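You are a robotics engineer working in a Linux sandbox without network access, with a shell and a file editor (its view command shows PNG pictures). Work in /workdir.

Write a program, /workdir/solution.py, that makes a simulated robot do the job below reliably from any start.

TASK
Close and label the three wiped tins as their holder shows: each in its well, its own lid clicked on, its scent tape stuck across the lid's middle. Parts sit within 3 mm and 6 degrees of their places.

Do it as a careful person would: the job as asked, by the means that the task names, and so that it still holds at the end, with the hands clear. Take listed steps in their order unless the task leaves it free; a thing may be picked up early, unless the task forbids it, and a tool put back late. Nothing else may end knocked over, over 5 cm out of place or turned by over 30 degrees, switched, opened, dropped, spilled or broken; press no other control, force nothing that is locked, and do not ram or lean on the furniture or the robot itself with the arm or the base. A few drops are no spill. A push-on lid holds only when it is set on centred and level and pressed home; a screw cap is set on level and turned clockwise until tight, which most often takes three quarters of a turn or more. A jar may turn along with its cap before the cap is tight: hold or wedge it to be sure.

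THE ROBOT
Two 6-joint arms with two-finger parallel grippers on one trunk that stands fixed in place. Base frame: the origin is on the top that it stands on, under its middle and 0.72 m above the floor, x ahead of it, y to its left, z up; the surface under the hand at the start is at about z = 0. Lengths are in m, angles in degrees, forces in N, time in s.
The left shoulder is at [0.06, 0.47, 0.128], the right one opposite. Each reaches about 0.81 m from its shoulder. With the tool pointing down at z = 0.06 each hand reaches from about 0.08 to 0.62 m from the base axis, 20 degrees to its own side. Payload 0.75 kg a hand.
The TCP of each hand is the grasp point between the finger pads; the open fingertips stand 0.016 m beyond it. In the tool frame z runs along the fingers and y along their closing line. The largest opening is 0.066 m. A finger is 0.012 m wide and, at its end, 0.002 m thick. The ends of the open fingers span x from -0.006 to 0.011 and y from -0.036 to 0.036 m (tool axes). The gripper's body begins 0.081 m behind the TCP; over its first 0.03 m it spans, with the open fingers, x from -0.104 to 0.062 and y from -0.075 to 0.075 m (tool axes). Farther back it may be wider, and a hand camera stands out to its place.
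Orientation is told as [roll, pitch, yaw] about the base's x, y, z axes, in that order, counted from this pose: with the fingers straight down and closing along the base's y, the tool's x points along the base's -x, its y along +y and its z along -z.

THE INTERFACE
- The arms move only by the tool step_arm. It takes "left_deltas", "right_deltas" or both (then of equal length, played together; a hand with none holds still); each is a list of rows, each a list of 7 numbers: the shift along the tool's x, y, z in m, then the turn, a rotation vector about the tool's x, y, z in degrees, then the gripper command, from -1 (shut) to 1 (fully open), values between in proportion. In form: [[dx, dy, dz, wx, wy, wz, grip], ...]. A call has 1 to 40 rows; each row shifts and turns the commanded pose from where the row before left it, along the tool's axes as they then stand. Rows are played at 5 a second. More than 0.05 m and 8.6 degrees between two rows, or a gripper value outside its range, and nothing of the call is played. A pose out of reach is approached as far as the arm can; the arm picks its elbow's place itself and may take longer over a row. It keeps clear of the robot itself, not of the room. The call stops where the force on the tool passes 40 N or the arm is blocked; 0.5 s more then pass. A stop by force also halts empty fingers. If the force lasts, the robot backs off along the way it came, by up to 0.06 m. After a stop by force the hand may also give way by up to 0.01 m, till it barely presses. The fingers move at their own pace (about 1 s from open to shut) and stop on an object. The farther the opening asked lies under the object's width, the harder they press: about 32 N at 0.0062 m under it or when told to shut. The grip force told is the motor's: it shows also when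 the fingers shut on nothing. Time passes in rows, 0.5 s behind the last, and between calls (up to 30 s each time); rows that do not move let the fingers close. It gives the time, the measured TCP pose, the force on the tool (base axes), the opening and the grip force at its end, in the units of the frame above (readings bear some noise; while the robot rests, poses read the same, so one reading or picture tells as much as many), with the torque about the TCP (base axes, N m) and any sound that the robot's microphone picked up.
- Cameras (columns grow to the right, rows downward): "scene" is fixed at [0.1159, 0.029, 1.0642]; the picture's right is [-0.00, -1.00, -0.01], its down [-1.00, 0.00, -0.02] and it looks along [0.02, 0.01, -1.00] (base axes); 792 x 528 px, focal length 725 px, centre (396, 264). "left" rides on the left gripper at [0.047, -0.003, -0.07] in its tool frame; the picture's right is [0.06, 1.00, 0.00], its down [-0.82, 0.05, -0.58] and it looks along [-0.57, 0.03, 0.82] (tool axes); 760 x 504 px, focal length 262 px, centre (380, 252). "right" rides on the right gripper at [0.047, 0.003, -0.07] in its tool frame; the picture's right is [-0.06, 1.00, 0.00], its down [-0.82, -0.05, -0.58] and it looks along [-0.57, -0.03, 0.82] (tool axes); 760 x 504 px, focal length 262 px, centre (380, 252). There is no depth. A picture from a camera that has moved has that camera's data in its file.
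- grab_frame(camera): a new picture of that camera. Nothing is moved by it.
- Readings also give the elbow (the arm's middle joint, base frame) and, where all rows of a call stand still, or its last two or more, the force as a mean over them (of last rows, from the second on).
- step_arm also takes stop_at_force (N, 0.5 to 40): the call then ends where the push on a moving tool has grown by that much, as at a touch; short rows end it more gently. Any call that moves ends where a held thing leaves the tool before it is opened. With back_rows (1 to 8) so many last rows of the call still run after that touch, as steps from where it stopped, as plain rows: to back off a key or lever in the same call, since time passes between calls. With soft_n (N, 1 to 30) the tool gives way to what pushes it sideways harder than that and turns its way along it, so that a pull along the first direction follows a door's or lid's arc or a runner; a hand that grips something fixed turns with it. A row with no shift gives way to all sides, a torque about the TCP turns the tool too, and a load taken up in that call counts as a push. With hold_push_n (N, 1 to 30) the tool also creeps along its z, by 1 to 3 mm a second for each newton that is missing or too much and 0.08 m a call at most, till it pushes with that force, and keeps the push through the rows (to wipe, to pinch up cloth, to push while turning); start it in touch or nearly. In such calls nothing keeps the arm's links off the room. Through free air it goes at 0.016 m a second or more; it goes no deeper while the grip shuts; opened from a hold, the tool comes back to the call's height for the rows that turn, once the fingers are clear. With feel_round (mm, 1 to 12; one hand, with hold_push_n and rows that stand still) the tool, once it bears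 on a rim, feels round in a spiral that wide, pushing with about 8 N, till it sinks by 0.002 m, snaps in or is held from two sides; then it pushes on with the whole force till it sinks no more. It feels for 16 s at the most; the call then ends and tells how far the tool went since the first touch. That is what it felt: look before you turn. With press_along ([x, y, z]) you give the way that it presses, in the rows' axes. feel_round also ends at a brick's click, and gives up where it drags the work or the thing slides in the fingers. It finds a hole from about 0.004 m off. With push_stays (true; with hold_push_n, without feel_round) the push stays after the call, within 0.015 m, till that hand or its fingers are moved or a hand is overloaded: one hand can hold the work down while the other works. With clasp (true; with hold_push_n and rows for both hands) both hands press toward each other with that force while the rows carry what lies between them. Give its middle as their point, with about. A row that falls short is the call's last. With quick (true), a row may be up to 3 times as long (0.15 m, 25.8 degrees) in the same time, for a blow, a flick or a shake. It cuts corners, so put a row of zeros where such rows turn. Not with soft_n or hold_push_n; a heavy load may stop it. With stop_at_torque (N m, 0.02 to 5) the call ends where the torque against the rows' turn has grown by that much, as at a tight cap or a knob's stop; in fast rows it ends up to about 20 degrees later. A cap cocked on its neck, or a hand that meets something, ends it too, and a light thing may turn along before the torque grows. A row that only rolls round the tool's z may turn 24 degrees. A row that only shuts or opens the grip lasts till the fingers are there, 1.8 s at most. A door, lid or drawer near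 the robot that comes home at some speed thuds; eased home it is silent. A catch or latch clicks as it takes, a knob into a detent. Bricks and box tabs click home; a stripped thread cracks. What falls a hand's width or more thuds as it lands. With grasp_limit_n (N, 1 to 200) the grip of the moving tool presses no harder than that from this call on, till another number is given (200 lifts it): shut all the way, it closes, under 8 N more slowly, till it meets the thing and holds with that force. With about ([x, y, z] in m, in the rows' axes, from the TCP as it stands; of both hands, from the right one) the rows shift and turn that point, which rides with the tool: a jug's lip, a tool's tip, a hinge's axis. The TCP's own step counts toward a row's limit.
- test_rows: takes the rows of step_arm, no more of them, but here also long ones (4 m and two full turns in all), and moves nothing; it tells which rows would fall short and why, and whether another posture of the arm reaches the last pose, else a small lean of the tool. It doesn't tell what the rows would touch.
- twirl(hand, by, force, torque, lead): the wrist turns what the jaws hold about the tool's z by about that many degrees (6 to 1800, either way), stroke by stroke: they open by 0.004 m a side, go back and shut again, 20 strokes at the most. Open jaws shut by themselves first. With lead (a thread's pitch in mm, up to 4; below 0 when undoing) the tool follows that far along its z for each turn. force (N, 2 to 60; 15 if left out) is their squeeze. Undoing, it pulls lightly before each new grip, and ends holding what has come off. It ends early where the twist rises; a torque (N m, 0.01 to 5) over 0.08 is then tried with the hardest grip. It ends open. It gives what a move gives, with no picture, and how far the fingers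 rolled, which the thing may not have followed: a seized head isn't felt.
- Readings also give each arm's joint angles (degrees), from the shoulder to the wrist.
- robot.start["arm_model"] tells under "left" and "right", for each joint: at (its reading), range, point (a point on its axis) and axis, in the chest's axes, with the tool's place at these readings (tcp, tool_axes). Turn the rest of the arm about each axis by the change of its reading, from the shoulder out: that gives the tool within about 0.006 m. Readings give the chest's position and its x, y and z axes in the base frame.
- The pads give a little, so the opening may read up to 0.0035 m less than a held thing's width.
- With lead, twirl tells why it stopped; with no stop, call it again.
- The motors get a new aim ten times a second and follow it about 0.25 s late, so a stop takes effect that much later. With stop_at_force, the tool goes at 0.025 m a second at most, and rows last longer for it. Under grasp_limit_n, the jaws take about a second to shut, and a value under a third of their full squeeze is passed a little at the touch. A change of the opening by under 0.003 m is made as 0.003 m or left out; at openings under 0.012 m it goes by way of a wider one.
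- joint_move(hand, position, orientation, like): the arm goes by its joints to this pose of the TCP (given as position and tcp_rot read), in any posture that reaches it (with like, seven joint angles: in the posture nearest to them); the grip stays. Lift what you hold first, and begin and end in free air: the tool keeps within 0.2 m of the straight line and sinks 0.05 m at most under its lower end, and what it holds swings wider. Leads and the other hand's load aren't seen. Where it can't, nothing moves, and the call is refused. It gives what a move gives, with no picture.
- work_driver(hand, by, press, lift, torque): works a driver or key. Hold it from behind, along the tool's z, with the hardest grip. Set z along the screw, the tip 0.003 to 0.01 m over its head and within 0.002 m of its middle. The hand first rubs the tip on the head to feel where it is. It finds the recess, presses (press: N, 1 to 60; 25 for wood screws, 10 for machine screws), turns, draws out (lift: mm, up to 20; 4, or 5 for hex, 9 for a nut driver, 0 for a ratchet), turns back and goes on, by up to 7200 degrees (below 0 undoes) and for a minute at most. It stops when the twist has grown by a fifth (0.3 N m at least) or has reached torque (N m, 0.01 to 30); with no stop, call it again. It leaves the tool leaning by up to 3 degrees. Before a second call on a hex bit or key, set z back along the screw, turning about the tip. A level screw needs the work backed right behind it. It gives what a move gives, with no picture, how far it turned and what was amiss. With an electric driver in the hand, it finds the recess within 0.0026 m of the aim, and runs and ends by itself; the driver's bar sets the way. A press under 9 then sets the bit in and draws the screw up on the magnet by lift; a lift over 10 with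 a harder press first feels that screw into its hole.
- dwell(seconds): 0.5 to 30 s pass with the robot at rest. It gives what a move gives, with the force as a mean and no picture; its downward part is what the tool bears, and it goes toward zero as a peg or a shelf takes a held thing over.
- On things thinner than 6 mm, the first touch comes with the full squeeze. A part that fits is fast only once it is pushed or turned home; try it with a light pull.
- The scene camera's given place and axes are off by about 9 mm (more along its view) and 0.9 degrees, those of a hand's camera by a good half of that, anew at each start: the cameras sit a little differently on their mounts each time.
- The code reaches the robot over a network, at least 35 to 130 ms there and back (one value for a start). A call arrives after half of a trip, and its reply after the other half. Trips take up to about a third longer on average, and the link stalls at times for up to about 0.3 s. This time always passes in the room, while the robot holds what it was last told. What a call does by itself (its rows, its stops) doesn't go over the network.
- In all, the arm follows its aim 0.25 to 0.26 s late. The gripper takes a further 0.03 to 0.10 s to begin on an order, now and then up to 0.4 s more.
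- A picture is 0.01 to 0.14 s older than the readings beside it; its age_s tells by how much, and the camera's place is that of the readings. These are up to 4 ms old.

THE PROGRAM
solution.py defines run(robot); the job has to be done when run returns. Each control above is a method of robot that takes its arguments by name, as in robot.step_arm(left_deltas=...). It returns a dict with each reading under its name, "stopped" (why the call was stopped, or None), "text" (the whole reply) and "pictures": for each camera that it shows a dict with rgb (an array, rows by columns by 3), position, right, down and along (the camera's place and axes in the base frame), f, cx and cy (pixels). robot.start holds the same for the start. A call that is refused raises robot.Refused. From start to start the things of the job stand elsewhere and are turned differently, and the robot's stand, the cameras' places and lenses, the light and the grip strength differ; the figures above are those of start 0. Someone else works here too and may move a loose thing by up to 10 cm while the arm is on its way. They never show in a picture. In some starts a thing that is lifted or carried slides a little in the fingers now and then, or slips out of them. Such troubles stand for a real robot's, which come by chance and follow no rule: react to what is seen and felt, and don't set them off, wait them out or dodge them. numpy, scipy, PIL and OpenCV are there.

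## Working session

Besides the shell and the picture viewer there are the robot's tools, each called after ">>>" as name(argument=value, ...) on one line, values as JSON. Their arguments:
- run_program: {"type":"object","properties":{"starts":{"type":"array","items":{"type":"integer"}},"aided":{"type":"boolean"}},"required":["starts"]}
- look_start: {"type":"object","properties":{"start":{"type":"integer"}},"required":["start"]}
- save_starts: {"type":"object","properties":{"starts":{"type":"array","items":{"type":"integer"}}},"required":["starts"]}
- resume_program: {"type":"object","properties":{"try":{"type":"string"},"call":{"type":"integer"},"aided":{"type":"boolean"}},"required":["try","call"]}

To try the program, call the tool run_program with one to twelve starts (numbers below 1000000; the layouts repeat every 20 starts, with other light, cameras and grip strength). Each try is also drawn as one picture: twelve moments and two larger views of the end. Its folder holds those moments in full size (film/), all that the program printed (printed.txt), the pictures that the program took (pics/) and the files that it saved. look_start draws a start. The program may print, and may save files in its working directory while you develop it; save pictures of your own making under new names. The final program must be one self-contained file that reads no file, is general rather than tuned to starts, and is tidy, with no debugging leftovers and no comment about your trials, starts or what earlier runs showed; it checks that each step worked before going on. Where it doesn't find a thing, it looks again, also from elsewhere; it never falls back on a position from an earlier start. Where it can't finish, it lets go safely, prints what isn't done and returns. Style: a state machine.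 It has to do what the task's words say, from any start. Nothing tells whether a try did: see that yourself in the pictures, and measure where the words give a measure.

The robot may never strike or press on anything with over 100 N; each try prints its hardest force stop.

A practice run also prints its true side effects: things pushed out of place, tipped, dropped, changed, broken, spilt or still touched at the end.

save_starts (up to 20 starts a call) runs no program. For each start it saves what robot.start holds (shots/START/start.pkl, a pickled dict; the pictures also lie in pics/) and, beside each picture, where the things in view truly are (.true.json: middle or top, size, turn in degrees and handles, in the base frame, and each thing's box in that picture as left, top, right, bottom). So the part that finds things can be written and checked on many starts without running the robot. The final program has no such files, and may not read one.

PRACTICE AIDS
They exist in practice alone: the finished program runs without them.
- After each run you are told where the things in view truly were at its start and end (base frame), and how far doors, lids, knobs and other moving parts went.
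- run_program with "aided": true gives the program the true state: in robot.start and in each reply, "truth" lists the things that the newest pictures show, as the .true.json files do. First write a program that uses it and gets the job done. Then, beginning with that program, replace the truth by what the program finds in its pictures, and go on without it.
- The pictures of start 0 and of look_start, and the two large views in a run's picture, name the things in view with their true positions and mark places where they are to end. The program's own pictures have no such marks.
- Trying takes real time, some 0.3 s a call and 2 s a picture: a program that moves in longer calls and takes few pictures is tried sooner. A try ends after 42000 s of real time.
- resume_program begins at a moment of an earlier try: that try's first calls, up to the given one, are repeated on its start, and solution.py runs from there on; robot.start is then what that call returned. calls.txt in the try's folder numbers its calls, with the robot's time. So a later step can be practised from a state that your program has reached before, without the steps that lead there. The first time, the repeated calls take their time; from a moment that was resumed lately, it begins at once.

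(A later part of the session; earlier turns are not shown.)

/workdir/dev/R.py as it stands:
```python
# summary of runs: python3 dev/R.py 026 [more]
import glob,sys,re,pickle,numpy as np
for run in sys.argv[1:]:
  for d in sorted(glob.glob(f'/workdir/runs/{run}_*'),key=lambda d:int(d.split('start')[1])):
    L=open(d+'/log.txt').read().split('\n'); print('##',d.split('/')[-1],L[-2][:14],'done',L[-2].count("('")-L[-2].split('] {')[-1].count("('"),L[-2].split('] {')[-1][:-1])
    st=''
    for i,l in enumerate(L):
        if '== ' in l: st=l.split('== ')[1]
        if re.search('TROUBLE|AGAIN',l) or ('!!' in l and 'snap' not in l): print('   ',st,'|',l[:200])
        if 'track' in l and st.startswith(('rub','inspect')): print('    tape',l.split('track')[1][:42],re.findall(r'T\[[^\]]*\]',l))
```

>>> run_program(starts=[14,18,10,15,16,1,7], aided=true)

```text
start 14: the program ran to its end; ended at 618 s after 466 calls; force stops 0; side effects: none; picture: runs/038_start14/film.png
truly, at the start (base frame, m): tin holder middle [0.21, 0.105, 0.011], turned -90.0 degrees; wiped tin middle [0.284, 0.391, 0.023], turned -94.0 degrees; scent tape middle [0.223, -0.17, 0.07], turned 10.0 degrees; wiped tin middle [0.28, 0.315, 0.023], turned -94.0 degrees; scent tape middle [0.211, -0.075, 0.07], turned 3.0 degrees; wiped tin middle [0.289, 0.466, 0.023], turned -94.0 degrees; scent tape middle [0.217, -0.123, 0.07], turned 8.0 degrees; push lid middle [0.2, 0.32, 0.01], turned -94.0 degrees; push lid middle [0.209, 0.472, 0.01], turned -94.0 degrees; push lid middle [0.205, 0.396, 0.01], turned -94.0 degrees; scale light button middle [0.412, 0.033, 0.024], slid to -0.0 (shut 0.0, open 0.001); scale tare button middle [0.41, 0.05, 0.024], slid to -0.0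 (shut 0.0, open 0.001); scale power button middle [0.407, 0.067, 0.024], slid to -0.0 (shut 0.0, open 0.001); paper tissue middle [0.365, -0.087, 0.0], its own corners [[0.293, -0.074, 0.0], [0.347, -0.158, 0.0], [0.437, -0.101, 0.0], [0.383, -0.017, 0.0]], 100% lying open; rag middle [0.45, -0.025, 0.009], its own corners [[0.404, 0.008, 0.005], [0.423, -0.056, 0.001], [0.489, -0.059, 0.005], [0.488, 0.007, 0.006]], 56% lying open; tape block middle [0.244, -0.119, 0.035], turned -83.0 degrees
truly, at the end (base frame, m): tin holder middle [0.211, 0.104, 0.011], turned -90.0 degrees; wiped tin middle [0.225, 0.184, 0.029], turned -87.0 degrees; scent tape middle [0.225, 0.183, 0.05], turned 89.0 degrees; wiped tin middle [0.225, 0.103, 0.029], turned -139.0 degrees; scent tape middle [0.224, 0.104, 0.05], turned 89.0 degrees; wiped tin middle [0.224, 0.023, 0.029], turned -147.0 degrees; scent tape middle [0.224, 0.023, 0.05], turned 89.0 degrees; push lid middle [0.225, 0.184, 0.044], turned -106.0 degrees; push lid middle [0.225, 0.103, 0.044], turned -158.0 degrees; push lid middle [0.224, 0.023, 0.044], turned -147.0 degrees; enamel tray middle [0.244, 0.393, 0.005], turned -94.0 degrees; fresh tissue middle [0.279, -0.4, 0.001], its own corners [[0.23, -0.345, 0.001], [0.22, -0.444, 0.0], [0.323, -0.455, 0.0], [0.332, -0.356, 0.0]], 100% lying open; probe thermometer middle [0.451, 0.43, 0.009], turned 22.0 degrees; tin lid middle [0.445, -0.4, 0.049], turned -50.0 degrees; spoon middle [0.29, -0.285, 0.009], turned 6.0 degrees; tin lid middle [0.405, 0.346, 0.006], turned -90.0 degrees
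truly, parts that move: scale light button slides from 0 (shut) to 1 (open) mm: -0 at the start, -0 to -0 on the way, -0 at the end; scale tare button slides from 0 (shut) to 1 (open) mm: -0 at the start, -0 to -0 on the way, -0 at the end; scale power button slides from 0 (shut) to 1 (open) mm: -0 at the start, -0 to -0 on the way, -0 at the end; lighter button slides from 0 (shut) to 4 (open) mm: -0 at the start, -0 to -0 on the way, -0 at the end; thermometer power button slides from 0 (shut) to 1 (open) mm: -0 at the start, -0 to -0 on the way, -0 at the end; thermometer hold button slides from 0 (shut) to 1 (open) mm: -0 at the start, -0 to -0 on the way, -0 at the end

start 18: the program ran to its end; ended at 578 s after 447 calls; force stops 0; side effects: none; picture: runs/038_start18/film.png
truly, at the start (base frame, m): tin holder middle [0.265, 0.175, 0.011], turned -92.0 degrees; wiped tin middle [0.338, 0.45, 0.023], turned -90.0 degrees; scent tape middle [0.223, -0.115, 0.07], turned -3.0 degrees; wiped tin middle [0.338, 0.374, 0.023], turned -90.0 degrees; scent tape middle [0.232, -0.02, 0.07], turned -10.0 degrees; wiped tin middle [0.338, 0.526, 0.023], turned -90.0 degrees; scent tape middle [0.228, -0.067, 0.07], turned -5.0 degrees; push lid middle [0.258, 0.374, 0.01], turned -90.0 degrees; push lid middle [0.258, 0.526, 0.01], turned -90.0 degrees; push lid middle [0.258, 0.45, 0.01], turned -90.0 degrees; tape block middle [0.255, -0.07, 0.035], turned -96.0 degrees; paper tissue middle [0.415, -0.037, 0.0], its own corners [[0.343, -0.024, 0.0], [0.397, -0.108, 0.0], [0.487, -0.051, 0.0], [0.433, 0.033, 0.0]], 100% lying open; crumpled tissue middle [0.355, 0.274, 0.009], its own corners [[0.328, 0.31, 0.006], [0.334, 0.247,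 0.0], [0.382, 0.244, 0.0], [0.376, 0.299, 0.001]], 61% lying open; lighter middle [0.444, 0.318, 0.006], turned -60.0 degrees; tin lid middle [0.521, 0.379, 0.031], turned -88.0 degrees; tin lid middle [0.455, 0.396, 0.006], turned -90.0 degrees
truly, at the end (base frame, m): tin holder middle [0.265, 0.175, 0.011], turned -92.0 degrees; wiped tin middle [0.281, 0.253, 0.029], turned -89.0 degrees; scent tape middle [0.281, 0.252, 0.05], turned 73.0 degrees; wiped tin middle [0.279, 0.173, 0.029], turned -128.0 degrees; scent tape middle [0.279, 0.173, 0.05], turned 74.0 degrees; wiped tin middle [0.276, 0.094, 0.029], turned -135.0 degrees; scent tape middle [0.276, 0.093, 0.05], turned 90.0 degrees; push lid middle [0.281, 0.253, 0.044], turned -118.0 degrees; push lid middle [0.279, 0.173, 0.044], turned -112.0 degrees; push lid middle [0.276, 0.094, 0.044], turned -132.0 degrees; enamel tray middle [0.298, 0.45, 0.005], turned -90.0 degrees; fresh tissue middle [0.329, -0.35, 0.001], its own corners [[0.28, -0.295, 0.001], [0.27, -0.394, 0.0], [0.373, -0.405, 0.0], [0.382, -0.306, 0.0]], 100% lying open; crumpled tissue middle [0.355, 0.274, 0.009], its own corners [[0.328, 0.31, 0.006], [0.334, 0.247, 0.0], [0.382, 0.244, 0.0], [0.376, 0.299, 0.001]], 61% lying open; probe thermometer middle [0.501, 0.48, 0.009], turned 22.0 degrees; tin lid middle [0.455, 0.396, 0.006], turned -90.0 degrees; lighter middle [0.444, 0.318, 0.006], turned -60.0 degrees
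truly, parts that move: scale power button slides from 0 (shut) to 1 (open) mm: -0 at the start, -0 to -0 on the way, -0 at the end; scale tare button slides from 0 (shut) to 1 (open) mm: -0 at the start, -0 to -0 on the way, -0 at the end; scale light button slides from 0 (shut) to 1 (open) mm: -0 at the start, -0 to -0 on the way, -0 at the end; lighter button slides from 0 (shut) to 4 (open) mm: -0 at the start, -0 to -0 on the way, -0 at the end; thermometer power button slides from 0 (shut) to 1 (open) mm: -0 at the start, -0 to -0 on the way, -0 at the end; thermometer hold button slides from 0 (shut) to 1 (open) mm: -0 at the start, -0 to -0 on the way, -0 at the end

start 10: the program ran to its end; ended at 649 s after 491 calls; force stops 0; side effects: none; picture: runs/038_start10/film.png
truly, at the start (base frame, m): tin holder middle [0.256, 0.076, 0.011], turned 176.0 degrees; wiped tin middle [0.335, 0.409, 0.023], turned -97.0 degrees; scent tape middle [0.24, -0.177, 0.07], turned -10.0 degrees; wiped tin middle [0.326, 0.334, 0.023], turned -97.0 degrees; scent tape middle [0.261, -0.083, 0.07], turned -17.0 degrees; wiped tin middle [0.344, 0.485, 0.023], turned -97.0 degrees; scent tape middle [0.25, -0.13, 0.07], turned -12.0 degrees; push lid middle [0.246, 0.343, 0.01], turned -97.0 degrees; push lid middle [0.265, 0.494, 0.01], turned -97.0 degrees; push lid middle [0.256, 0.419, 0.01], turned -97.0 degrees; tape block middle [0.277, -0.136, 0.035], turned -103.0 degrees; paper tissue middle [0.415, -0.087, 0.0], its own corners [[0.343, -0.074, 0.0], [0.397, -0.158, 0.0], [0.487, -0.101, 0.0], [0.433, -0.017, 0.0]], 100% lying open; crumpled tissue middle [0.355, 0.224, 0.009], its own corners [[0.328, 0.26, 0.006], [0.334, 0.197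, 0.0], [0.382, 0.194, 0.0], [0.376, 0.249, 0.001]], 61% lying open; scale light button middle [0.462, 0.033, 0.024], slid to -0.0 (shut 0.0, open 0.001); rag middle [0.5, -0.025, 0.009], its own corners [[0.454, 0.008, 0.005], [0.473, -0.056, 0.001], [0.539, -0.059, 0.005], [0.538, 0.007, 0.006]], 56% lying open; lighter middle [0.444, 0.268, 0.006], turned -60.0 degrees
truly, at the end (base frame, m): tin holder middle [0.256, 0.075, 0.011], turned 176.0 degrees; wiped tin middle [0.335, 0.055, 0.029], turned -92.0 degrees; scent tape middle [0.336, 0.054, 0.05], turned 30.0 degrees; wiped tin middle [0.256, 0.061, 0.029], turned -144.0 degrees; scent tape middle [0.258, 0.06, 0.05], turned 76.0 degrees; wiped tin middle [0.176, 0.067, 0.029], turned -152.0 degrees; scent tape middle [0.176, 0.067, 0.05], turned 91.0 degrees; push lid middle [0.335, 0.055, 0.044], turned -107.0 degrees; push lid middle [0.256, 0.061, 0.044], turned -115.0 degrees; push lid middle [0.176, 0.067, 0.044], turned -156.0 degrees; enamel tray middle [0.295, 0.414, 0.005], turned -97.0 degrees; fresh tissue middle [0.329, -0.4, 0.001], its own corners [[0.28, -0.345, 0.001], [0.27, -0.444, 0.0], [0.373, -0.455, 0.0], [0.382, -0.356, 0.0]], 100% lying open; spoon middle [0.34, -0.285, 0.009], turned 6.0 degrees; tin lid middle [0.495, -0.4, 0.049], turned -50.0 degrees; probe thermometer middle [0.501, 0.43, 0.009], turned 22.0 degrees; crumpled tissue middle [0.355, 0.224, 0.009], its own corners [[0.328, 0.26, 0.006], [0.334, 0.197, 0.0], [0.382, 0.194, 0.0], [0.376, 0.249, 0.001]], 61% lying open
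truly, parts that move: scale light button slides from 0 (shut) to 1 (open) mm: -0 at the start, -0 to -0 on the way, -0 at the end; lighter button slides from 0 (shut) to 4 (open) mm: -0 at the start, -0 to -0 on the way, -0 at the end; scale tare button slides from 0 (shut) to 1 (open) mm: -0 at the start, -0 to -0 on the way, -0 at the end; scale power button slides from 0 (shut) to 1 (open) mm: -0 at the start, -0 to -0 on the way, -0 at the end; thermometer power button slides from 0 (shut) to 1 (open) mm: -0 at the start, -0 to -0 on the way, -0 at the end; thermometer hold button slides from 0 (shut) to 1 (open) mm: -0 at the start, -0 to -0 on the way, -0 at the end

start 15: the program ran to its end; ended at 602 s after 466 calls; force stops 0; side effects: none; picture: runs/038_start15/film.png
truly, at the start (base frame, m): tin holder middle [0.262, 0.14, 0.011], turned -90.0 degrees; wiped tin middle [0.336, 0.419, 0.023], turned -83.0 degrees; scent tape middle [0.248, -0.171, 0.07], turned 7.0 degrees; wiped tin middle [0.345, 0.344, 0.023], turned -83.0 degrees; scent tape middle [0.24, -0.076, 0.07], turned 0.0 degrees; wiped tin middle [0.327, 0.494, 0.023], turned -83.0 degrees; scent tape middle [0.244, -0.123, 0.07], turned 5.0 degrees; push lid middle [0.265, 0.334, 0.01], turned -83.0 degrees; push lid middle [0.247, 0.485, 0.01], turned -83.0 degrees; push lid middle [0.256, 0.409, 0.01], turned -83.0 degrees; tape block middle [0.272, -0.121, 0.035], turned -86.0 degrees; tin lid middle [0.521, 0.329, 0.031], turned -88.0 degrees; probe thermometer middle [0.501, 0.43, 0.009], turned 22.0 degrees; tin lid middle [0.455, 0.346, 0.006], turned -90.0 degrees; lighter middle [0.444, 0.268, 0.006], turned -60.0 degrees; paper tissue middle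 [0.415, -0.087, 0.0], its own corners [[0.343, -0.074, 0.0], [0.397, -0.158, 0.0], [0.487, -0.101, 0.0], [0.433, -0.017, 0.0]], 100% lying open
truly, at the end (base frame, m): tin holder middle [0.262, 0.14, 0.011], turned -90.0 degrees; scent tape middle [0.274, 0.218, 0.05], turned 60.0 degrees; wiped tin middle [0.275, 0.138, 0.029], turned -131.0 degrees; scent tape middle [0.275, 0.138, 0.05], turned 43.0 degrees; wiped tin middle [0.274, 0.058, 0.029], turned -132.0 degrees; scent tape middle [0.274, 0.058, 0.05], turned 42.0 degrees; push lid middle [0.275, 0.218, 0.044], turned -99.0 degrees; push lid middle [0.275, 0.138, 0.044], turned -110.0 degrees; push lid middle [0.274, 0.058, 0.044], turned -131.0 degrees; enamel tray middle [0.296, 0.414, 0.005], turned -83.0 degrees; fresh tissue middle [0.329, -0.4, 0.001], its own corners [[0.28, -0.345, 0.001], [0.27, -0.444, 0.0], [0.373, -0.455, 0.0], [0.382, -0.356, 0.0]], 100% lying open; spoon middle [0.34, -0.285, 0.009], turned 6.0 degrees; probe thermometer middle [0.501, 0.43, 0.009], turned 22.0 degrees; tin lid middle [0.495, -0.4, 0.049], turned -50.0 degrees; crumpled tissue middle [0.355, 0.224, 0.009], its own corners [[0.328, 0.26, 0.006], [0.334, 0.197, 0.0], [0.382, 0.194, 0.0], [0.376, 0.249, 0.001]], 61% lying open; tin lid middle [0.455, 0.346, 0.006], turned -90.0 degrees
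truly, parts that move: scale power button slides from 0 (shut) to 1 (open) mm: -0 at the start, -0 to -0 on the way, -0 at the end; scale tare button slides from 0 (shut) to 1 (open) mm: -0 at the start, -0 to -0 on the way, -0 at the end; scale light button slides from 0 (shut) to 1 (open) mm: -0 at the start, -0 to -0 on the way, -0 at the end; lighter button slides from 0 (shut) to 4 (open) mm: -0 at the start, -0 to -0 on the way, -0 at the end; thermometer power button slides from 0 (shut) to 1 (open) mm: -0 at the start, -0 to -0 on the way, -0 at the end; thermometer hold button slides from 0 (shut) to 1 (open) mm: -0 at the start, -0 to -0 on the way, -0 at the end

start 16: the program ran to its end; ended at 658 s after 499 calls; force stops 0; side effects: none; picture: runs/038_start16/film.png
truly, at the start (base frame, m): tin holder middle [0.259, 0.078, 0.011], turned -85.0 degrees; wiped tin middle [0.33, 0.408, 0.023], turned -85.0 degrees; scent tape middle [0.262, -0.211, 0.07], turned 10.0 degrees; wiped tin middle [0.336, 0.332, 0.023], turned -85.0 degrees; scent tape middle [0.25, -0.116, 0.07], turned 3.0 degrees; wiped tin middle [0.324, 0.483, 0.023], turned -85.0 degrees; scent tape middle [0.256, -0.164, 0.07], turned 8.0 degrees; push lid middle [0.257, 0.326, 0.01], turned -85.0 degrees; push lid middle [0.245, 0.477, 0.01], turned -85.0 degrees; push lid middle [0.251, 0.401, 0.01], turned -85.0 degrees; tape block middle [0.283, -0.16, 0.035], turned -83.0 degrees; crumpled tissue middle [0.355, 0.224, 0.009], its own corners [[0.328, 0.26, 0.006], [0.334, 0.197, 0.0], [0.382, 0.194, 0.0], [0.376, 0.249, 0.001]], 61% lying open; paper tissue middle [0.415, -0.087, 0.0], its own corners [[0.343, -0.073, 0.0], [0.397, -0.158, 0.0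], [0.487, -0.101, 0.0], [0.433, -0.016, 0.0]], 100% lying open; lighter middle [0.444, 0.268, 0.006], turned -60.0 degrees; lighter button middle [0.467, 0.24, 0.006], slid to -0.0 (shut 0.0, open 0.004); wooden stick middle [0.536, 0.228, 0.046], turned -148.0 degrees
truly, at the end (base frame, m): tin holder middle [0.261, 0.076, 0.011], turned -85.0 degrees; scent tape middle [0.268, 0.155, 0.05], turned 58.0 degrees; wiped tin middle [0.274, 0.076, 0.029], turned -127.0 degrees; scent tape middle [0.272, 0.075, 0.05], turned 46.0 degrees; wiped tin middle [0.28, -0.004, 0.029], turned -133.0 degrees; scent tape middle [0.28, -0.004, 0.05], turned 43.0 degrees; push lid middle [0.267, 0.156, 0.044], turned -110.0 degrees; push lid middle [0.274, 0.076, 0.044], turned -111.0 degrees; push lid middle [0.28, -0.004, 0.044], turned -132.0 degrees; enamel tray middle [0.291, 0.405, 0.005], turned -85.0 degrees; fresh tissue middle [0.329, -0.4, 0.001], its own corners [[0.281, -0.345, 0.001], [0.27, -0.444, 0.0], [0.373, -0.455, 0.0], [0.382, -0.355, 0.0]], 100% lying open; spoon middle [0.34, -0.285, 0.009], turned 6.0 degrees; probe thermometer middle [0.501, 0.43, 0.009], turned 22.0 degrees; crumpled tissue middle [0.355, 0.224, 0.009], its own corners [[0.328, 0.26, 0.006], [0.334, 0.197, 0.0], [0.382, 0.194, 0.0], [0.376, 0.249, 0.001]], 61% lying open; tin lid middle [0.495, -0.4, 0.049], turned -50.0 degrees; tin lid middle [0.454, 0.346, 0.006], turned -90.0 degrees
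truly, parts that move: lighter button slides from 0 (shut) to 4 (open) mm: -0 at the start, -0 to -0 on the way, -0 at the end; scale tare button slides from 0 (shut) to 1 (open) mm: -0 at the start, -0 to -0 on the way, -0 at the end; scale light button slides from 0 (shut) to 1 (open) mm: -0 at the start, -0 to -0 on the way, -0 at the end; scale power button slides from 0 (shut) to 1 (open) mm: -0 at the start, -0 to -0 on the way, -0 at the end; thermometer power button slides from 0 (shut) to 1 (open) mm: -0 at the start, -0 to -0 on the way, -0 at the end; thermometer hold button slides from 0 (shut) to 1 (open) mm: -0 at the start, -0 to -0 on the way, -0 at the end

start 1: the program ran to its end; ended at 576 s after 459 calls; force stops 0; side effects: none; picture: runs/038_start1/film.png
truly, at the start (base frame, m): tin holder middle [0.256, 0.071, 0.011], turned -82.0 degrees; wiped tin middle [0.329, 0.396, 0.023], turned -95.0 degrees; scent tape middle [0.244, -0.202, 0.07], turned 8.0 degrees; wiped tin middle [0.323, 0.32, 0.023], turned -95.0 degrees; scent tape middle [0.236, -0.107, 0.07], turned 1.0 degrees; wiped tin middle [0.335, 0.472, 0.023], turned -95.0 degrees; scent tape middle [0.24, -0.154, 0.07], turned 6.0 degrees; push lid middle [0.243, 0.326, 0.01], turned -95.0 degrees; push lid middle [0.255, 0.478, 0.01], turned -95.0 degrees; push lid middle [0.249, 0.402, 0.01], turned -95.0 degrees; tape block middle [0.267, -0.152, 0.035], turned -85.0 degrees; paper tissue middle [0.415, -0.087, 0.0], its own corners [[0.343, -0.074, 0.0], [0.397, -0.158, 0.0], [0.487, -0.101, 0.0], [0.433, -0.017, 0.0]], 100% lying open; crumpled tissue middle [0.355, 0.224, 0.009], its own corners [[0.328, 0.26, 0.006], [0.334, 0.197, 0.0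], [0.382, 0.194, 0.0], [0.376, 0.249, 0.001]], 61% lying open; scale light button middle [0.462, 0.033, 0.024], slid to -0.0 (shut 0.0, open 0.001); scale tare button middle [0.46, 0.05, 0.024], slid to -0.0 (shut 0.0, open 0.001); rag middle [0.5, -0.025, 0.009], its own corners [[0.454, 0.008, 0.005], [0.473, -0.056, 0.001], [0.539, -0.059, 0.005], [0.538, 0.007, 0.006]], 56% lying open
truly, at the end (base frame, m): tin holder middle [0.257, 0.07, 0.011], turned -82.0 degrees; scent tape middle [0.259, 0.151, 0.05], turned 75.0 degrees; scent tape middle [0.269, 0.071, 0.05], turned 43.0 degrees; wiped tin middle [0.28, -0.007, 0.029], turned -142.0 degrees; scent tape middle [0.28, -0.008, 0.05], turned 45.0 degrees; push lid middle [0.259, 0.151, 0.044], turned -105.0 degrees; push lid middle [0.27, 0.071, 0.044], turned -110.0 degrees; push lid middle [0.28, -0.007, 0.044], turned -141.0 degrees; enamel tray middle [0.289, 0.399, 0.005], turned -95.0 degrees; fresh tissue middle [0.329, -0.4, 0.001], its own corners [[0.28, -0.345, 0.001], [0.27, -0.444, 0.0], [0.373, -0.455, 0.0], [0.382, -0.356, 0.0]], 100% lying open; spoon middle [0.34, -0.285, 0.009], turned 6.0 degrees; probe thermometer middle [0.501, 0.43, 0.009], turned 22.0 degrees; crumpled tissue middle [0.355, 0.224, 0.009], its own corners [[0.328, 0.26, 0.006], [0.334, 0.197, 0.0], [0.382, 0.194, 0.0], [0.376, 0.249, 0.001]], 61% lying open; tin lid middle [0.455, 0.346, 0.006], turned -90.0 degrees; tin lid middle [0.495, -0.4, 0.049], turned -50.0 degrees; lighter middle [0.444, 0.268, 0.006], turned -60.0 degrees
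truly, parts that move: scale light button slides from 0 (shut) to 1 (open) mm: -0 at the start, -0 to -0 on the way, -0 at the end; scale tare button slides from 0 (shut) to 1 (open) mm: -0 at the start, -0 to -0 on the way, -0 at the end; scale power button slides from 0 (shut) to 1 (open) mm: -0 at the start, -0 to -0 on the way, -0 at the end; lighter button slides from 0 (shut) to 4 (open) mm: -0 at the start, -0 to -0 on the way, -0 at the end; thermometer power button slides from 0 (shut) to 1 (open) mm: -0 at the start, -0 to -0 on the way, -0 at the end; thermometer hold button slides from 0 (shut) to 1 (open) mm: -0 at the start, -0 to -0 on the way, -0 at the end

start 7: the program ran to its end; ended at 707 s after 515 calls; force stops 0; side effects: none; picture: runs/038_start7/film.png
truly, at the start (base frame, m): tin holder middle [0.21, 0.055, 0.011], turned -90.0 degrees; wiped tin middle [0.293, 0.337, 0.023], turned -91.0 degrees; scent tape middle [0.201, -0.215, 0.07], turned -1.0 degrees; wiped tin middle [0.292, 0.261, 0.023], turned -91.0 degrees; scent tape middle [0.207, -0.119, 0.07], turned -8.0 degrees; wiped tin middle [0.294, 0.413, 0.023], turned -91.0 degrees; scent tape middle [0.204, -0.167, 0.07], turned -3.0 degrees; push lid middle [0.212, 0.262, 0.01], turned -91.0 degrees; push lid middle [0.214, 0.414, 0.01], turned -91.0 degrees; push lid middle [0.213, 0.338, 0.01], turned -91.0 degrees; crumpled tissue middle [0.305, 0.174, 0.009], its own corners [[0.278, 0.21, 0.006], [0.284, 0.147, 0.0], [0.332, 0.144, 0.0], [0.326, 0.199, 0.001]], 61% lying open; wooden stick middle [0.484, 0.103, 0.046], turned -108.0 degrees; scale power button middle [0.407, 0.017, 0.024], slid to -0.0 (shut 0.0, open 0.001); scale tare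 button middle [0.41, 0.0, 0.024], slid to -0.0 (shut 0.0, open 0.001); wooden stick middle [0.486, 0.178, 0.046], turned -148.0 degrees; lighter button middle [0.417, 0.19, 0.006], slid to -0.0 (shut 0.0, open 0.004)
truly, at the end (base frame, m): tin holder middle [0.21, 0.055, 0.011], turned -90.0 degrees; wiped tin middle [0.225, 0.135, 0.029], turned -109.0 degrees; scent tape middle [0.225, 0.134, 0.05], turned 90.0 degrees; wiped tin middle [0.224, 0.054, 0.029], turned -142.0 degrees; scent tape middle [0.227, 0.055, 0.05], turned 92.0 degrees; wiped tin middle [0.224, -0.026, 0.029], turned -147.0 degrees; scent tape middle [0.121, -0.139, 0.0], turned 176.0 degrees; push lid middle [0.225, 0.135, 0.044], turned -108.0 degrees; push lid middle [0.224, 0.054, 0.044], turned -112.0 degrees; push lid middle [0.224, -0.026, 0.044], turned -148.0 degrees; fresh tissue middle [0.279, -0.45, 0.001], its own corners [[0.23, -0.395, 0.001], [0.22, -0.494, 0.0], [0.323, -0.505, 0.0], [0.332, -0.406, 0.0]], 100% lying open; enamel tray middle [0.253, 0.337, 0.005], turned -91.0 degrees; spoon middle [0.29, -0.335, 0.009], turned 6.0 degrees; tin lid middle [0.445, -0.45, 0.049], turned -50.0 degrees; probe thermometer middle [0.451, 0.38, 0.009], turned 22.0 degrees; empty tin middle [0.445, -0.45, 0.027], turned -50.0 degrees
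truly, parts that move: scale power button slides from 0 (shut) to 1 (open) mm: -0 at the start, -0 to -0 on the way, -0 at the end; scale tare button slides from 0 (shut) to 1 (open) mm: -0 at the start, -0 to -0 on the way, -0 at the end; lighter button slides from 0 (shut) to 4 (open) mm: -0 at the start, -0 to -0 on the way, -0 at the end; thermometer power button slides from 0 (shut) to 1 (open) mm: -0 at the start, -0 to -0 on the way, -0 at the end; scale light button slides from 0 (shut) to 1 (open) mm: -0 at the start, -0 to -0 on the way, -0 at the end; thermometer hold button slides from 0 (shut) to 1 (open) mm: -0 at the start, -0 to -0 on the way, -0 at the end
lay: the tape isn't made out in the fingers
lay: the tape isn't made out in the fingers
inspect: the tape doesn't lie across the lid's middle
Not done: the tin for well 3 isn't labelled.
```

```bash
cd /workdir && python3 dev/R.py 038; awk '/== peel \(.tape., 1/,0' runs/038_start7/log.txt | cut -c1-260
```

```text
## 038_start1 [459 576s] end done 9 
    tape  [-0.6  0.7  0.  -0.1  0.   0.6] q 0.89 (a ['T[259. 151.  50.]', 'T[259. 151.  44.]']
    tape  [-0.7 -0.2  0.1 -0.2 -0.  -0.7] q 0.83 (a ['T[269.  71.  50.]', 'T[270.  71.  44.]']
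    tape  [-0.7 -0.8  0.1 -0.1  0.   0.4] q 0.96 (a ['T[280.  -8.  50.]', 'T[280.  -7.  44.]']
## 038_start7 [514 707s] end done 8 ('tape', 2): 6
    tape  [-0.4  0.1  0.1 -0.1  0.  -0.4] q 0.78 (a ['T[224. 134.  50.]', 'T[225. 135.  44.]']
    tape  [ 0.3 -2.2  0.1 -0.1 -0.   0.4] q 0.68 (a ['T[227.  55.  50.]', 'T[224.  55.  44.]']
    peel ('tape', 2) | [425 551s] !! step_arm stopped in row 4 (right hand): the held thing left the tool; the commanded pose is now the measured one []
    lay ('tape', 2) | [433 565s] TROUBLE lay the tape isn't made out in the fingers
    lay ('tape', 2) | [451 605s] TROUBLE lay the tape isn't made out in the fingers
    tape  None q 0.16 None T[227.  55.  50.] z[0.05 ['T[227.  55.  50.]', 'T[224. -26.  44.]']
    tape  None q 0.13 None T[227.  55.  50.] z[0.05 ['T[227.  55.  50.]', 'T[224. -26.  44.]']
    tape  None q 0.09 None T[227.  55.  50.] z[0.05 ['T[227.  55.  50.]', 'T[224. -26.  44.]']
    inspect ('tape', 2) | [509 693s] TROUBLE inspect the tape doesn't lie across the lid's middle
## 038_start10 [491 649s] end done 9 
    tape  [ 0.  -1.3  0.1 -0.1  0.  -0.2] q 0.75 (a ['T[336.  54.  50.]', 'T[335.  55.  44.]']
    tape  [-0.5 -2.1  0.1 -0.1 -0.  -0.3] q 0.61 (a ['T[258.  60.  50.]', 'T[256.  61.  44.]']
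    tape  [ 0.8 -0.7  0.1 -0.1 -0.   0. ] q 0.92 (a ['T[176.  67.  50.]', 'T[176.  67.  44.]']
## 038_start14 [466 618s] end done 9 
    tape  [-0.7 -0.   0.  -0.  -0.  -1.3] q 0.85 (a ['T[225. 183.  50.]', 'T[225. 184.  44.]']
    tape  [ 0.2  0.6  0.2 -0.1 -0.  -0.4] q 0.92 (a ['T[224. 104.  50.]', 'T[225. 103.  44.]']
    tape  [-0.4  0.1  0.  -0.  -0.  -0.6] q 0.93 (a ['T[224.  23.  50.]', 'T[224.  23.  44.]']
## 038_start15 [466 602s] end done 9 
    tape  [-0.3  0.   0.1 -0.1 -0.  -0.7] q 0.64 (a ['T[274. 218.  50.]', 'T[275. 219.  44.]']
    tape  [-0.3 -0.2  0.1 -0.1  0.  -2.3] q 0.60 (a ['T[275. 138.  50.]', 'T[275. 139.  44.]']
    tape  [-0.2 -0.2  0.2 -0.1 -0.  -3.7] q 0.85 (a ['T[274.  58.  50.]', 'T[274.  58.  44.]']
## 038_start16 [499 658s] end done 9 
    tape  [-0.  -1.4  0.1 -0.1  0.  -1.9] q 0.87 (a ['T[268. 155.  50.]', 'T[267. 156.  44.]']
    tape  [-1.3  0.3  0.1 -0.1 -0.   2. ] q 0.81 (a ['T[272.  75.  50.]', 'T[274.  76.  44.]']
    tape  [-0.4  0.5  0.1 -0.1 -0.  -1. ] q 0.94 (a ['T[280.  -4.  50.]', 'T[280.  -4.  44.]']
## 038_start18 [447 578s] end done 9 
    tape  [-0.5 -0.4  0.1 -0.1 -0.  -2.7] q 0.82 (a ['T[281. 252.  50.]', 'T[281. 253.  44.]']
    tape  [-0.4  0.1  0.1 -0.1 -0.  -0.5] q 0.60 (a ['T[279. 173.  50.]', 'T[279. 173.  44.]']
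    tape  [-0.4 -0.1  0.1 -0.1 -0.  -0.5] q 0.76 (a ['T[276.  93.  50.]', 'T[276.  94.  44.]']
[344 444s] == peel ('tape', 1)
[349 451s]   plan (55, 0) awk 3.4
[351 455s] view 60 peel
[351 455s]   upd ('tape', 1) True surprise 1.9 [ 205.1 -121.6   70.4] T[ 208. -119.   70.] z[0.07, 0.071] tilt0 yaw-7.0
[351 455s]   tape ('tape', 1) True q 0.80 [0.33, 0.96, 0.39]
[353 457s] view 61 peel
[353 457s]   upd ('tape', 1) True surprise 0.6 [ 205.  -121.6   70.4] T[ 208. -119.   70.] z[0.07, 0.071] tilt0 yaw-7.0
[353 457s]   tape ('tape', 1) True q 0.86 [0.32, 0.96, 0.39]
[366 472s]   grip right 0 0.0 31.6 [ 190.  -118.4   76.1]
[368 475s] view 62 peel
[368 475s] == lay ('tape', 1)
[369 475s]   plan (90, 52) awk 2.0
[372 483s] view 63 lay_<genexpr>
[372 483s]   upd ('lid', 1) True surprise 0.7 [223.2  52.6  50.2] T[224.  54.  44.] z[0.038, 0.05] tilt0 yaw-114.0
[372 483s]   round ('lid', 1) True q 0.58 0.62 90 [223.5  52.7  51.2] tilt 2.7 T[224.  54.  44.] z[0.038, 0.05] tilt0 yaw-114.0
[374 484s] view 64 lay
[374 484s]   track [-0.5 -0.2  1.3 -2.2 -0.3 -2.6] q 0.78 (array([223.8,  63. ,  82.7]), 57, 85) T[226.  64.  84.] z[0.064, 0.104] tilt56 yaw88.0 lid [223.2  52.6  50.2] T[224.  54.  44.] z[0.038, 0.05] tilt0 yaw-114.0
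[376 486s] view 65 lay
[376 486s]   track [-0.4  0.2  0.8 -1.1 -0.1  0.5] q 0.88 (array([223.3,  63.3,  80.3]), 57, 91) T[226.  63.  81.] z[0.061, 0.101] tilt57 yaw93.0 lid [223.2  52.6  50.2] T[224.  54.  44.] z[0.038, 0.05] tilt0 yaw-114.0
[376 486s] == lower ('tape', 1)
[378 489s] view 66 lower
[378 489s]   bent h 19.0 guess [-0.7  0.4  0. ] shift [-0.3 -0.   0. ]
[380 490s] view 67 lower
[380 490s]   bent h 15.9 guess [-1.3 -0.7  0. ] shift [ 0.  -0.3  0. ]
[382 491s] view 68 lower
[382 491s]   bent h 14.1 guess [-0.8  0.1  0. ] shift [-0.3  0.3  0. ]
[384 493s] view 69 lower
[384 493s]   bent h 11.3 guess [-1.1  0.5  0. ] shift [0.3 0.  0. ]
[386 495s] view 70 lower
[386 495s]   bent h 7.8 guess [-0.2 -0.2  0. ] shift [-0.  -0.3  0. ]
[389 497s] view 71 
[389 497s]   peek lower T[227.  57.  57.] z[0.05, 0.064] tilt5 yaw89.0 T[224.  54.  44.] z[0.038, 0.05] tilt0 yaw-114.0 T[224.  54.  29.] z[0.01, 0.049] tilt0 yaw-145.0
[389 497s] == pin ('tape', 1)
[390 500s]   grip left 0 0.0 24.9 [219.8  81.6 106.3]
[393 504s] == release ('tape', 1)
[397 510s] view 72 
[397 510s]   peek release T[227.  54.  50.] z[0.05, 0.05] tilt0 yaw90.0 T[224.  54.  44.] z[0.038, 0.05] tilt0 yaw-113.0 T[224.  54.  29.] z[0.01, 0.048] tilt0 yaw-144.0
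[397 510s] == rub ('tape', 1)
[408 528s] == inspect ('tape', 1)
[411 530s] view 73 inspect_lid_views
[411 530s]   track [ 0.3 -2.2  0.1 -0.1 -0.   0.4] q 0.68 (array([223.7,  54.1,  50.4]), 0, 90) T[227.  55.  50.] z[0.05, 0.05] tilt0 yaw92.0 lid [223.2  52.6  50.2] T[224.  55.  44.] z[0.038, 0.05] tilt0 yaw-112.0
[411 530s] == peel ('tape', 2)
[416 537s]   plan (55, 0) awk 0.0
[418 542s] view 74 peel
[418 542s]   upd ('tape', 2) True surprise 1.7 [ 201.4 -169.6   70.3] T[ 204. -166.   70.] z[0.07, 0.071] tilt0 yaw-3.0
[418 542s]   tape ('tape', 2) True q 0.85 [0.25, 0.42, 0.96]
[420 544s] view 75 peel
[420 544s]   upd ('tape', 2) True surprise 0.7 [ 201.4 -169.6   70.3] T[ 204. -166.   70.] z[0.07, 0.071] tilt0 yaw-3.0
[420 544s]   tape ('tape', 2) True q 0.83 [0.29, 0.43, 0.94]
[425 551s] !! step_arm stopped in row 4 (right hand): the held thing left the tool; the commanded pose is now the measured one []
[425 551s]   grip right 0 0.0 25.8 [ 184.5 -169.1   67.3]
[427 554s] view 76 peel
[427 554s] == lay ('tape', 2)
[428 554s]   plan (90, 52) awk 0.4
[431 563s] view 77 lay_<genexpr>
[431 563s]   upd ('lid', 2) True surprise 0.5 [221.1 -27.3  50.1] T[224. -26.  44.] z[0.038, 0.05] tilt0 yaw-147.0
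[431 563s]   round ('lid', 2) True q 0.27 0.56 90 [220.8 -27.1  49.5] tilt 9.3 T[224. -26.  44.] z[0.038, 0.05] tilt0 yaw-147.0
[433 565s] view 78 lay
[433 565s]   track None q 0.00 None T[227.  55.  50.] z[0.05, 0.05] tilt0 yaw92.0 lid [221.1 -27.3  50.1] T[224. -26.  44.] z[0.038, 0.05] tilt0 yaw-147.0
[433 565s] TROUBLE lay the tape isn't made out in the fingers
[433 565s] == stand_by ('tape', 2)
[441 585s] view 79 stand_by_sight_well
[441 585s]   upd ('lid', 2) True surprise 0.4 [221.7 -27.6  49.9] T[224. -26.  44.] z[0.038, 0.05] tilt0 yaw-147.0
[441 585s]   round ('lid', 2) True q 0.71 0.78 90 [221.9 -27.9  49.7] tilt 3.6 T[224. -26.  44.] z[0.038, 0.05] tilt0 yaw-147.0
[445 592s] == lay ('tape', 2)
[446 592s]   plan (60, 52) awk 1.9
[449 604s] view 80 lay_<genexpr>
[449 604s]   upd ('lid', 2) True surprise 0.3 [221.1 -27.4  49.9] T[224. -26.  44.] z[0.038, 0.05] tilt0 yaw-147.0
[449 604s]   round ('lid', 2) True q 0.78 0.82 90 [221.1 -27.3  49.9] tilt 1.5 T[224. -26.  44.] z[0.038, 0.05] tilt0 yaw-147.0
[451 605s] view 81 lay
[451 605s]   track None q 0.00 None T[227.  55.  50.] z[0.05, 0.05] tilt0 yaw92.0 lid [221.1 -27.4  49.9] T[224. -26.  44.] z[0.038, 0.05] tilt0 yaw-147.0
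[451 605s] TROUBLE lay the tape isn't made out in the fingers
[451 605s] == stand_by ('tape', 2)
[459 625s] view 82 stand_by_sight_well
[459 625s]   upd ('lid', 2) True surprise 0.8 [221.7 -28.   49.9] T[224. -26.  44.] z[0.038, 0.05] tilt0 yaw-147.0
[459 625s]   round ('lid', 2) True q 0.77 0.81 90 [221.9 -28.5  48.6] tilt 3.8 T[224. -26.  44.] z[0.038, 0.05] tilt0 yaw-147.0
[462 632s] == lay ('tape', 2)
[463 632s]   plan (60, 52) awk 1.8
[466 642s] view 83 lay_<genexpr>
[466 642s]   upd ('lid', 2) True surprise 0.6 [221.1 -27.2  49.9] T[224. -26.  44.] z[0.038, 0.05] tilt0 yaw-147.0
[466 642s]   round ('lid', 2) True q 0.25 0.56 90 [221.  -26.8  50.4] tilt 8.0 T[224. -26.  44.] z[0.038, 0.05] tilt0 yaw-147.0
[468 644s] view 84 lay
[468 644s]   track None q 0.00 None T[227.  55.  50.] z[0.05, 0.05] tilt0 yaw92.0 lid [221.1 -27.2  49.9] T[224. -26.  44.] z[0.038, 0.05] tilt0 yaw-147.0
[470 645s] view 85 lay
[470 645s]   track None q 0.00 None T[227.  55.  50.] z[0.05, 0.05] tilt0 yaw92.0 lid [221.1 -27.2  49.9] T[224. -26.  44.] z[0.038, 0.05] tilt0 yaw-147.0
[470 645s] == lower ('tape', 2)
[472 648s] view 86 lower
[472 648s]   bent h 19.6 guess [-0.3 -1.3  0. ] shift None
[474 650s] view 87 lower
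[474 650s]   bent h 16.4 guess [-0.5 -1.2  0. ] shift None
[476 651s] view 88 lower
[476 651s]   bent h 14.0 guess [-0.9 -1.2  0. ] shift None
[478 652s] view 89 lower
[478 652s]   bent h 10.7 guess [-0.  -0.1  0. ] shift None
[480 654s] view 90 lower
[480 654s]   bent h 8.3 guess [-0.7 -0.9  0. ] shift None
[483 657s] view 91 
[483 657s]   peek lower T[227.  55.  50.] z[0.05, 0.05] tilt0 yaw92.0 T[224. -26.  44.] z[0.038, 0.05] tilt0 yaw-147.0 T[224. -26.  29.] z[0.01, 0.048] tilt0 yaw-146.0
[483 657s] == pin ('tape', 2)
[484 660s]   grip left 0 0.0 25.2 [233.   -2.  104.6]
[487 664s] == release ('tape', 2)
[491 670s] view 92 
[491 670s]   peek release T[227.  55.  50.] z[0.05, 0.05] tilt0 yaw92.0 T[223. -27.  44.] z[0.038, 0.05] tilt0 yaw-147.0 T[223. -27.  29.] z[0.01, 0.048] tilt0 yaw-146.0
[491 670s] == rub ('tape', 2)
[502 687s] == inspect ('tape', 2)
[505 689s] view 93 inspect_lid_views
[505 689s]   track None q 0.16 None T[227.  55.  50.] z[0.05, 0.05] tilt0 yaw92.0 lid [221.1 -27.2  49.9] T[224. -26.  44.] z[0.038, 0.05] tilt0 yaw-148.0
[507 691s] view 94 inspect_lid_views
[507 691s]   track None q 0.13 None T[227.  55.  50.] z[0.05, 0.05] tilt0 yaw92.0 lid [221.1 -27.2  49.9] T[224. -26.  44.] z[0.038, 0.05] tilt0 yaw-148.0
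[509 693s] view 95 inspect_lid_views
[509 693s]   track None q 0.09 None T[227.  55.  50.] z[0.05, 0.05] tilt0 yaw92.0 lid [221.1 -27.2  49.9] T[224. -26.  44.] z[0.038, 0.05] tilt0 yaw-148.0
[509 693s] TROUBLE inspect the tape doesn't lie across the lid's middle
[509 693s] == withdraw ('tape', 2)
[510 694s]   grip left 0.066 0.0659 0.1 [218.4 -27.1 119. ]
[511 696s] == finish ('tape', 2)
[514 707s] end [('lid', 0), ('lid', 1), ('lid', 2), ('tape', 0), ('tape', 1), ('tin', 0), ('tin', 1), ('tin', 2)] {('tape', 2): 6}
```

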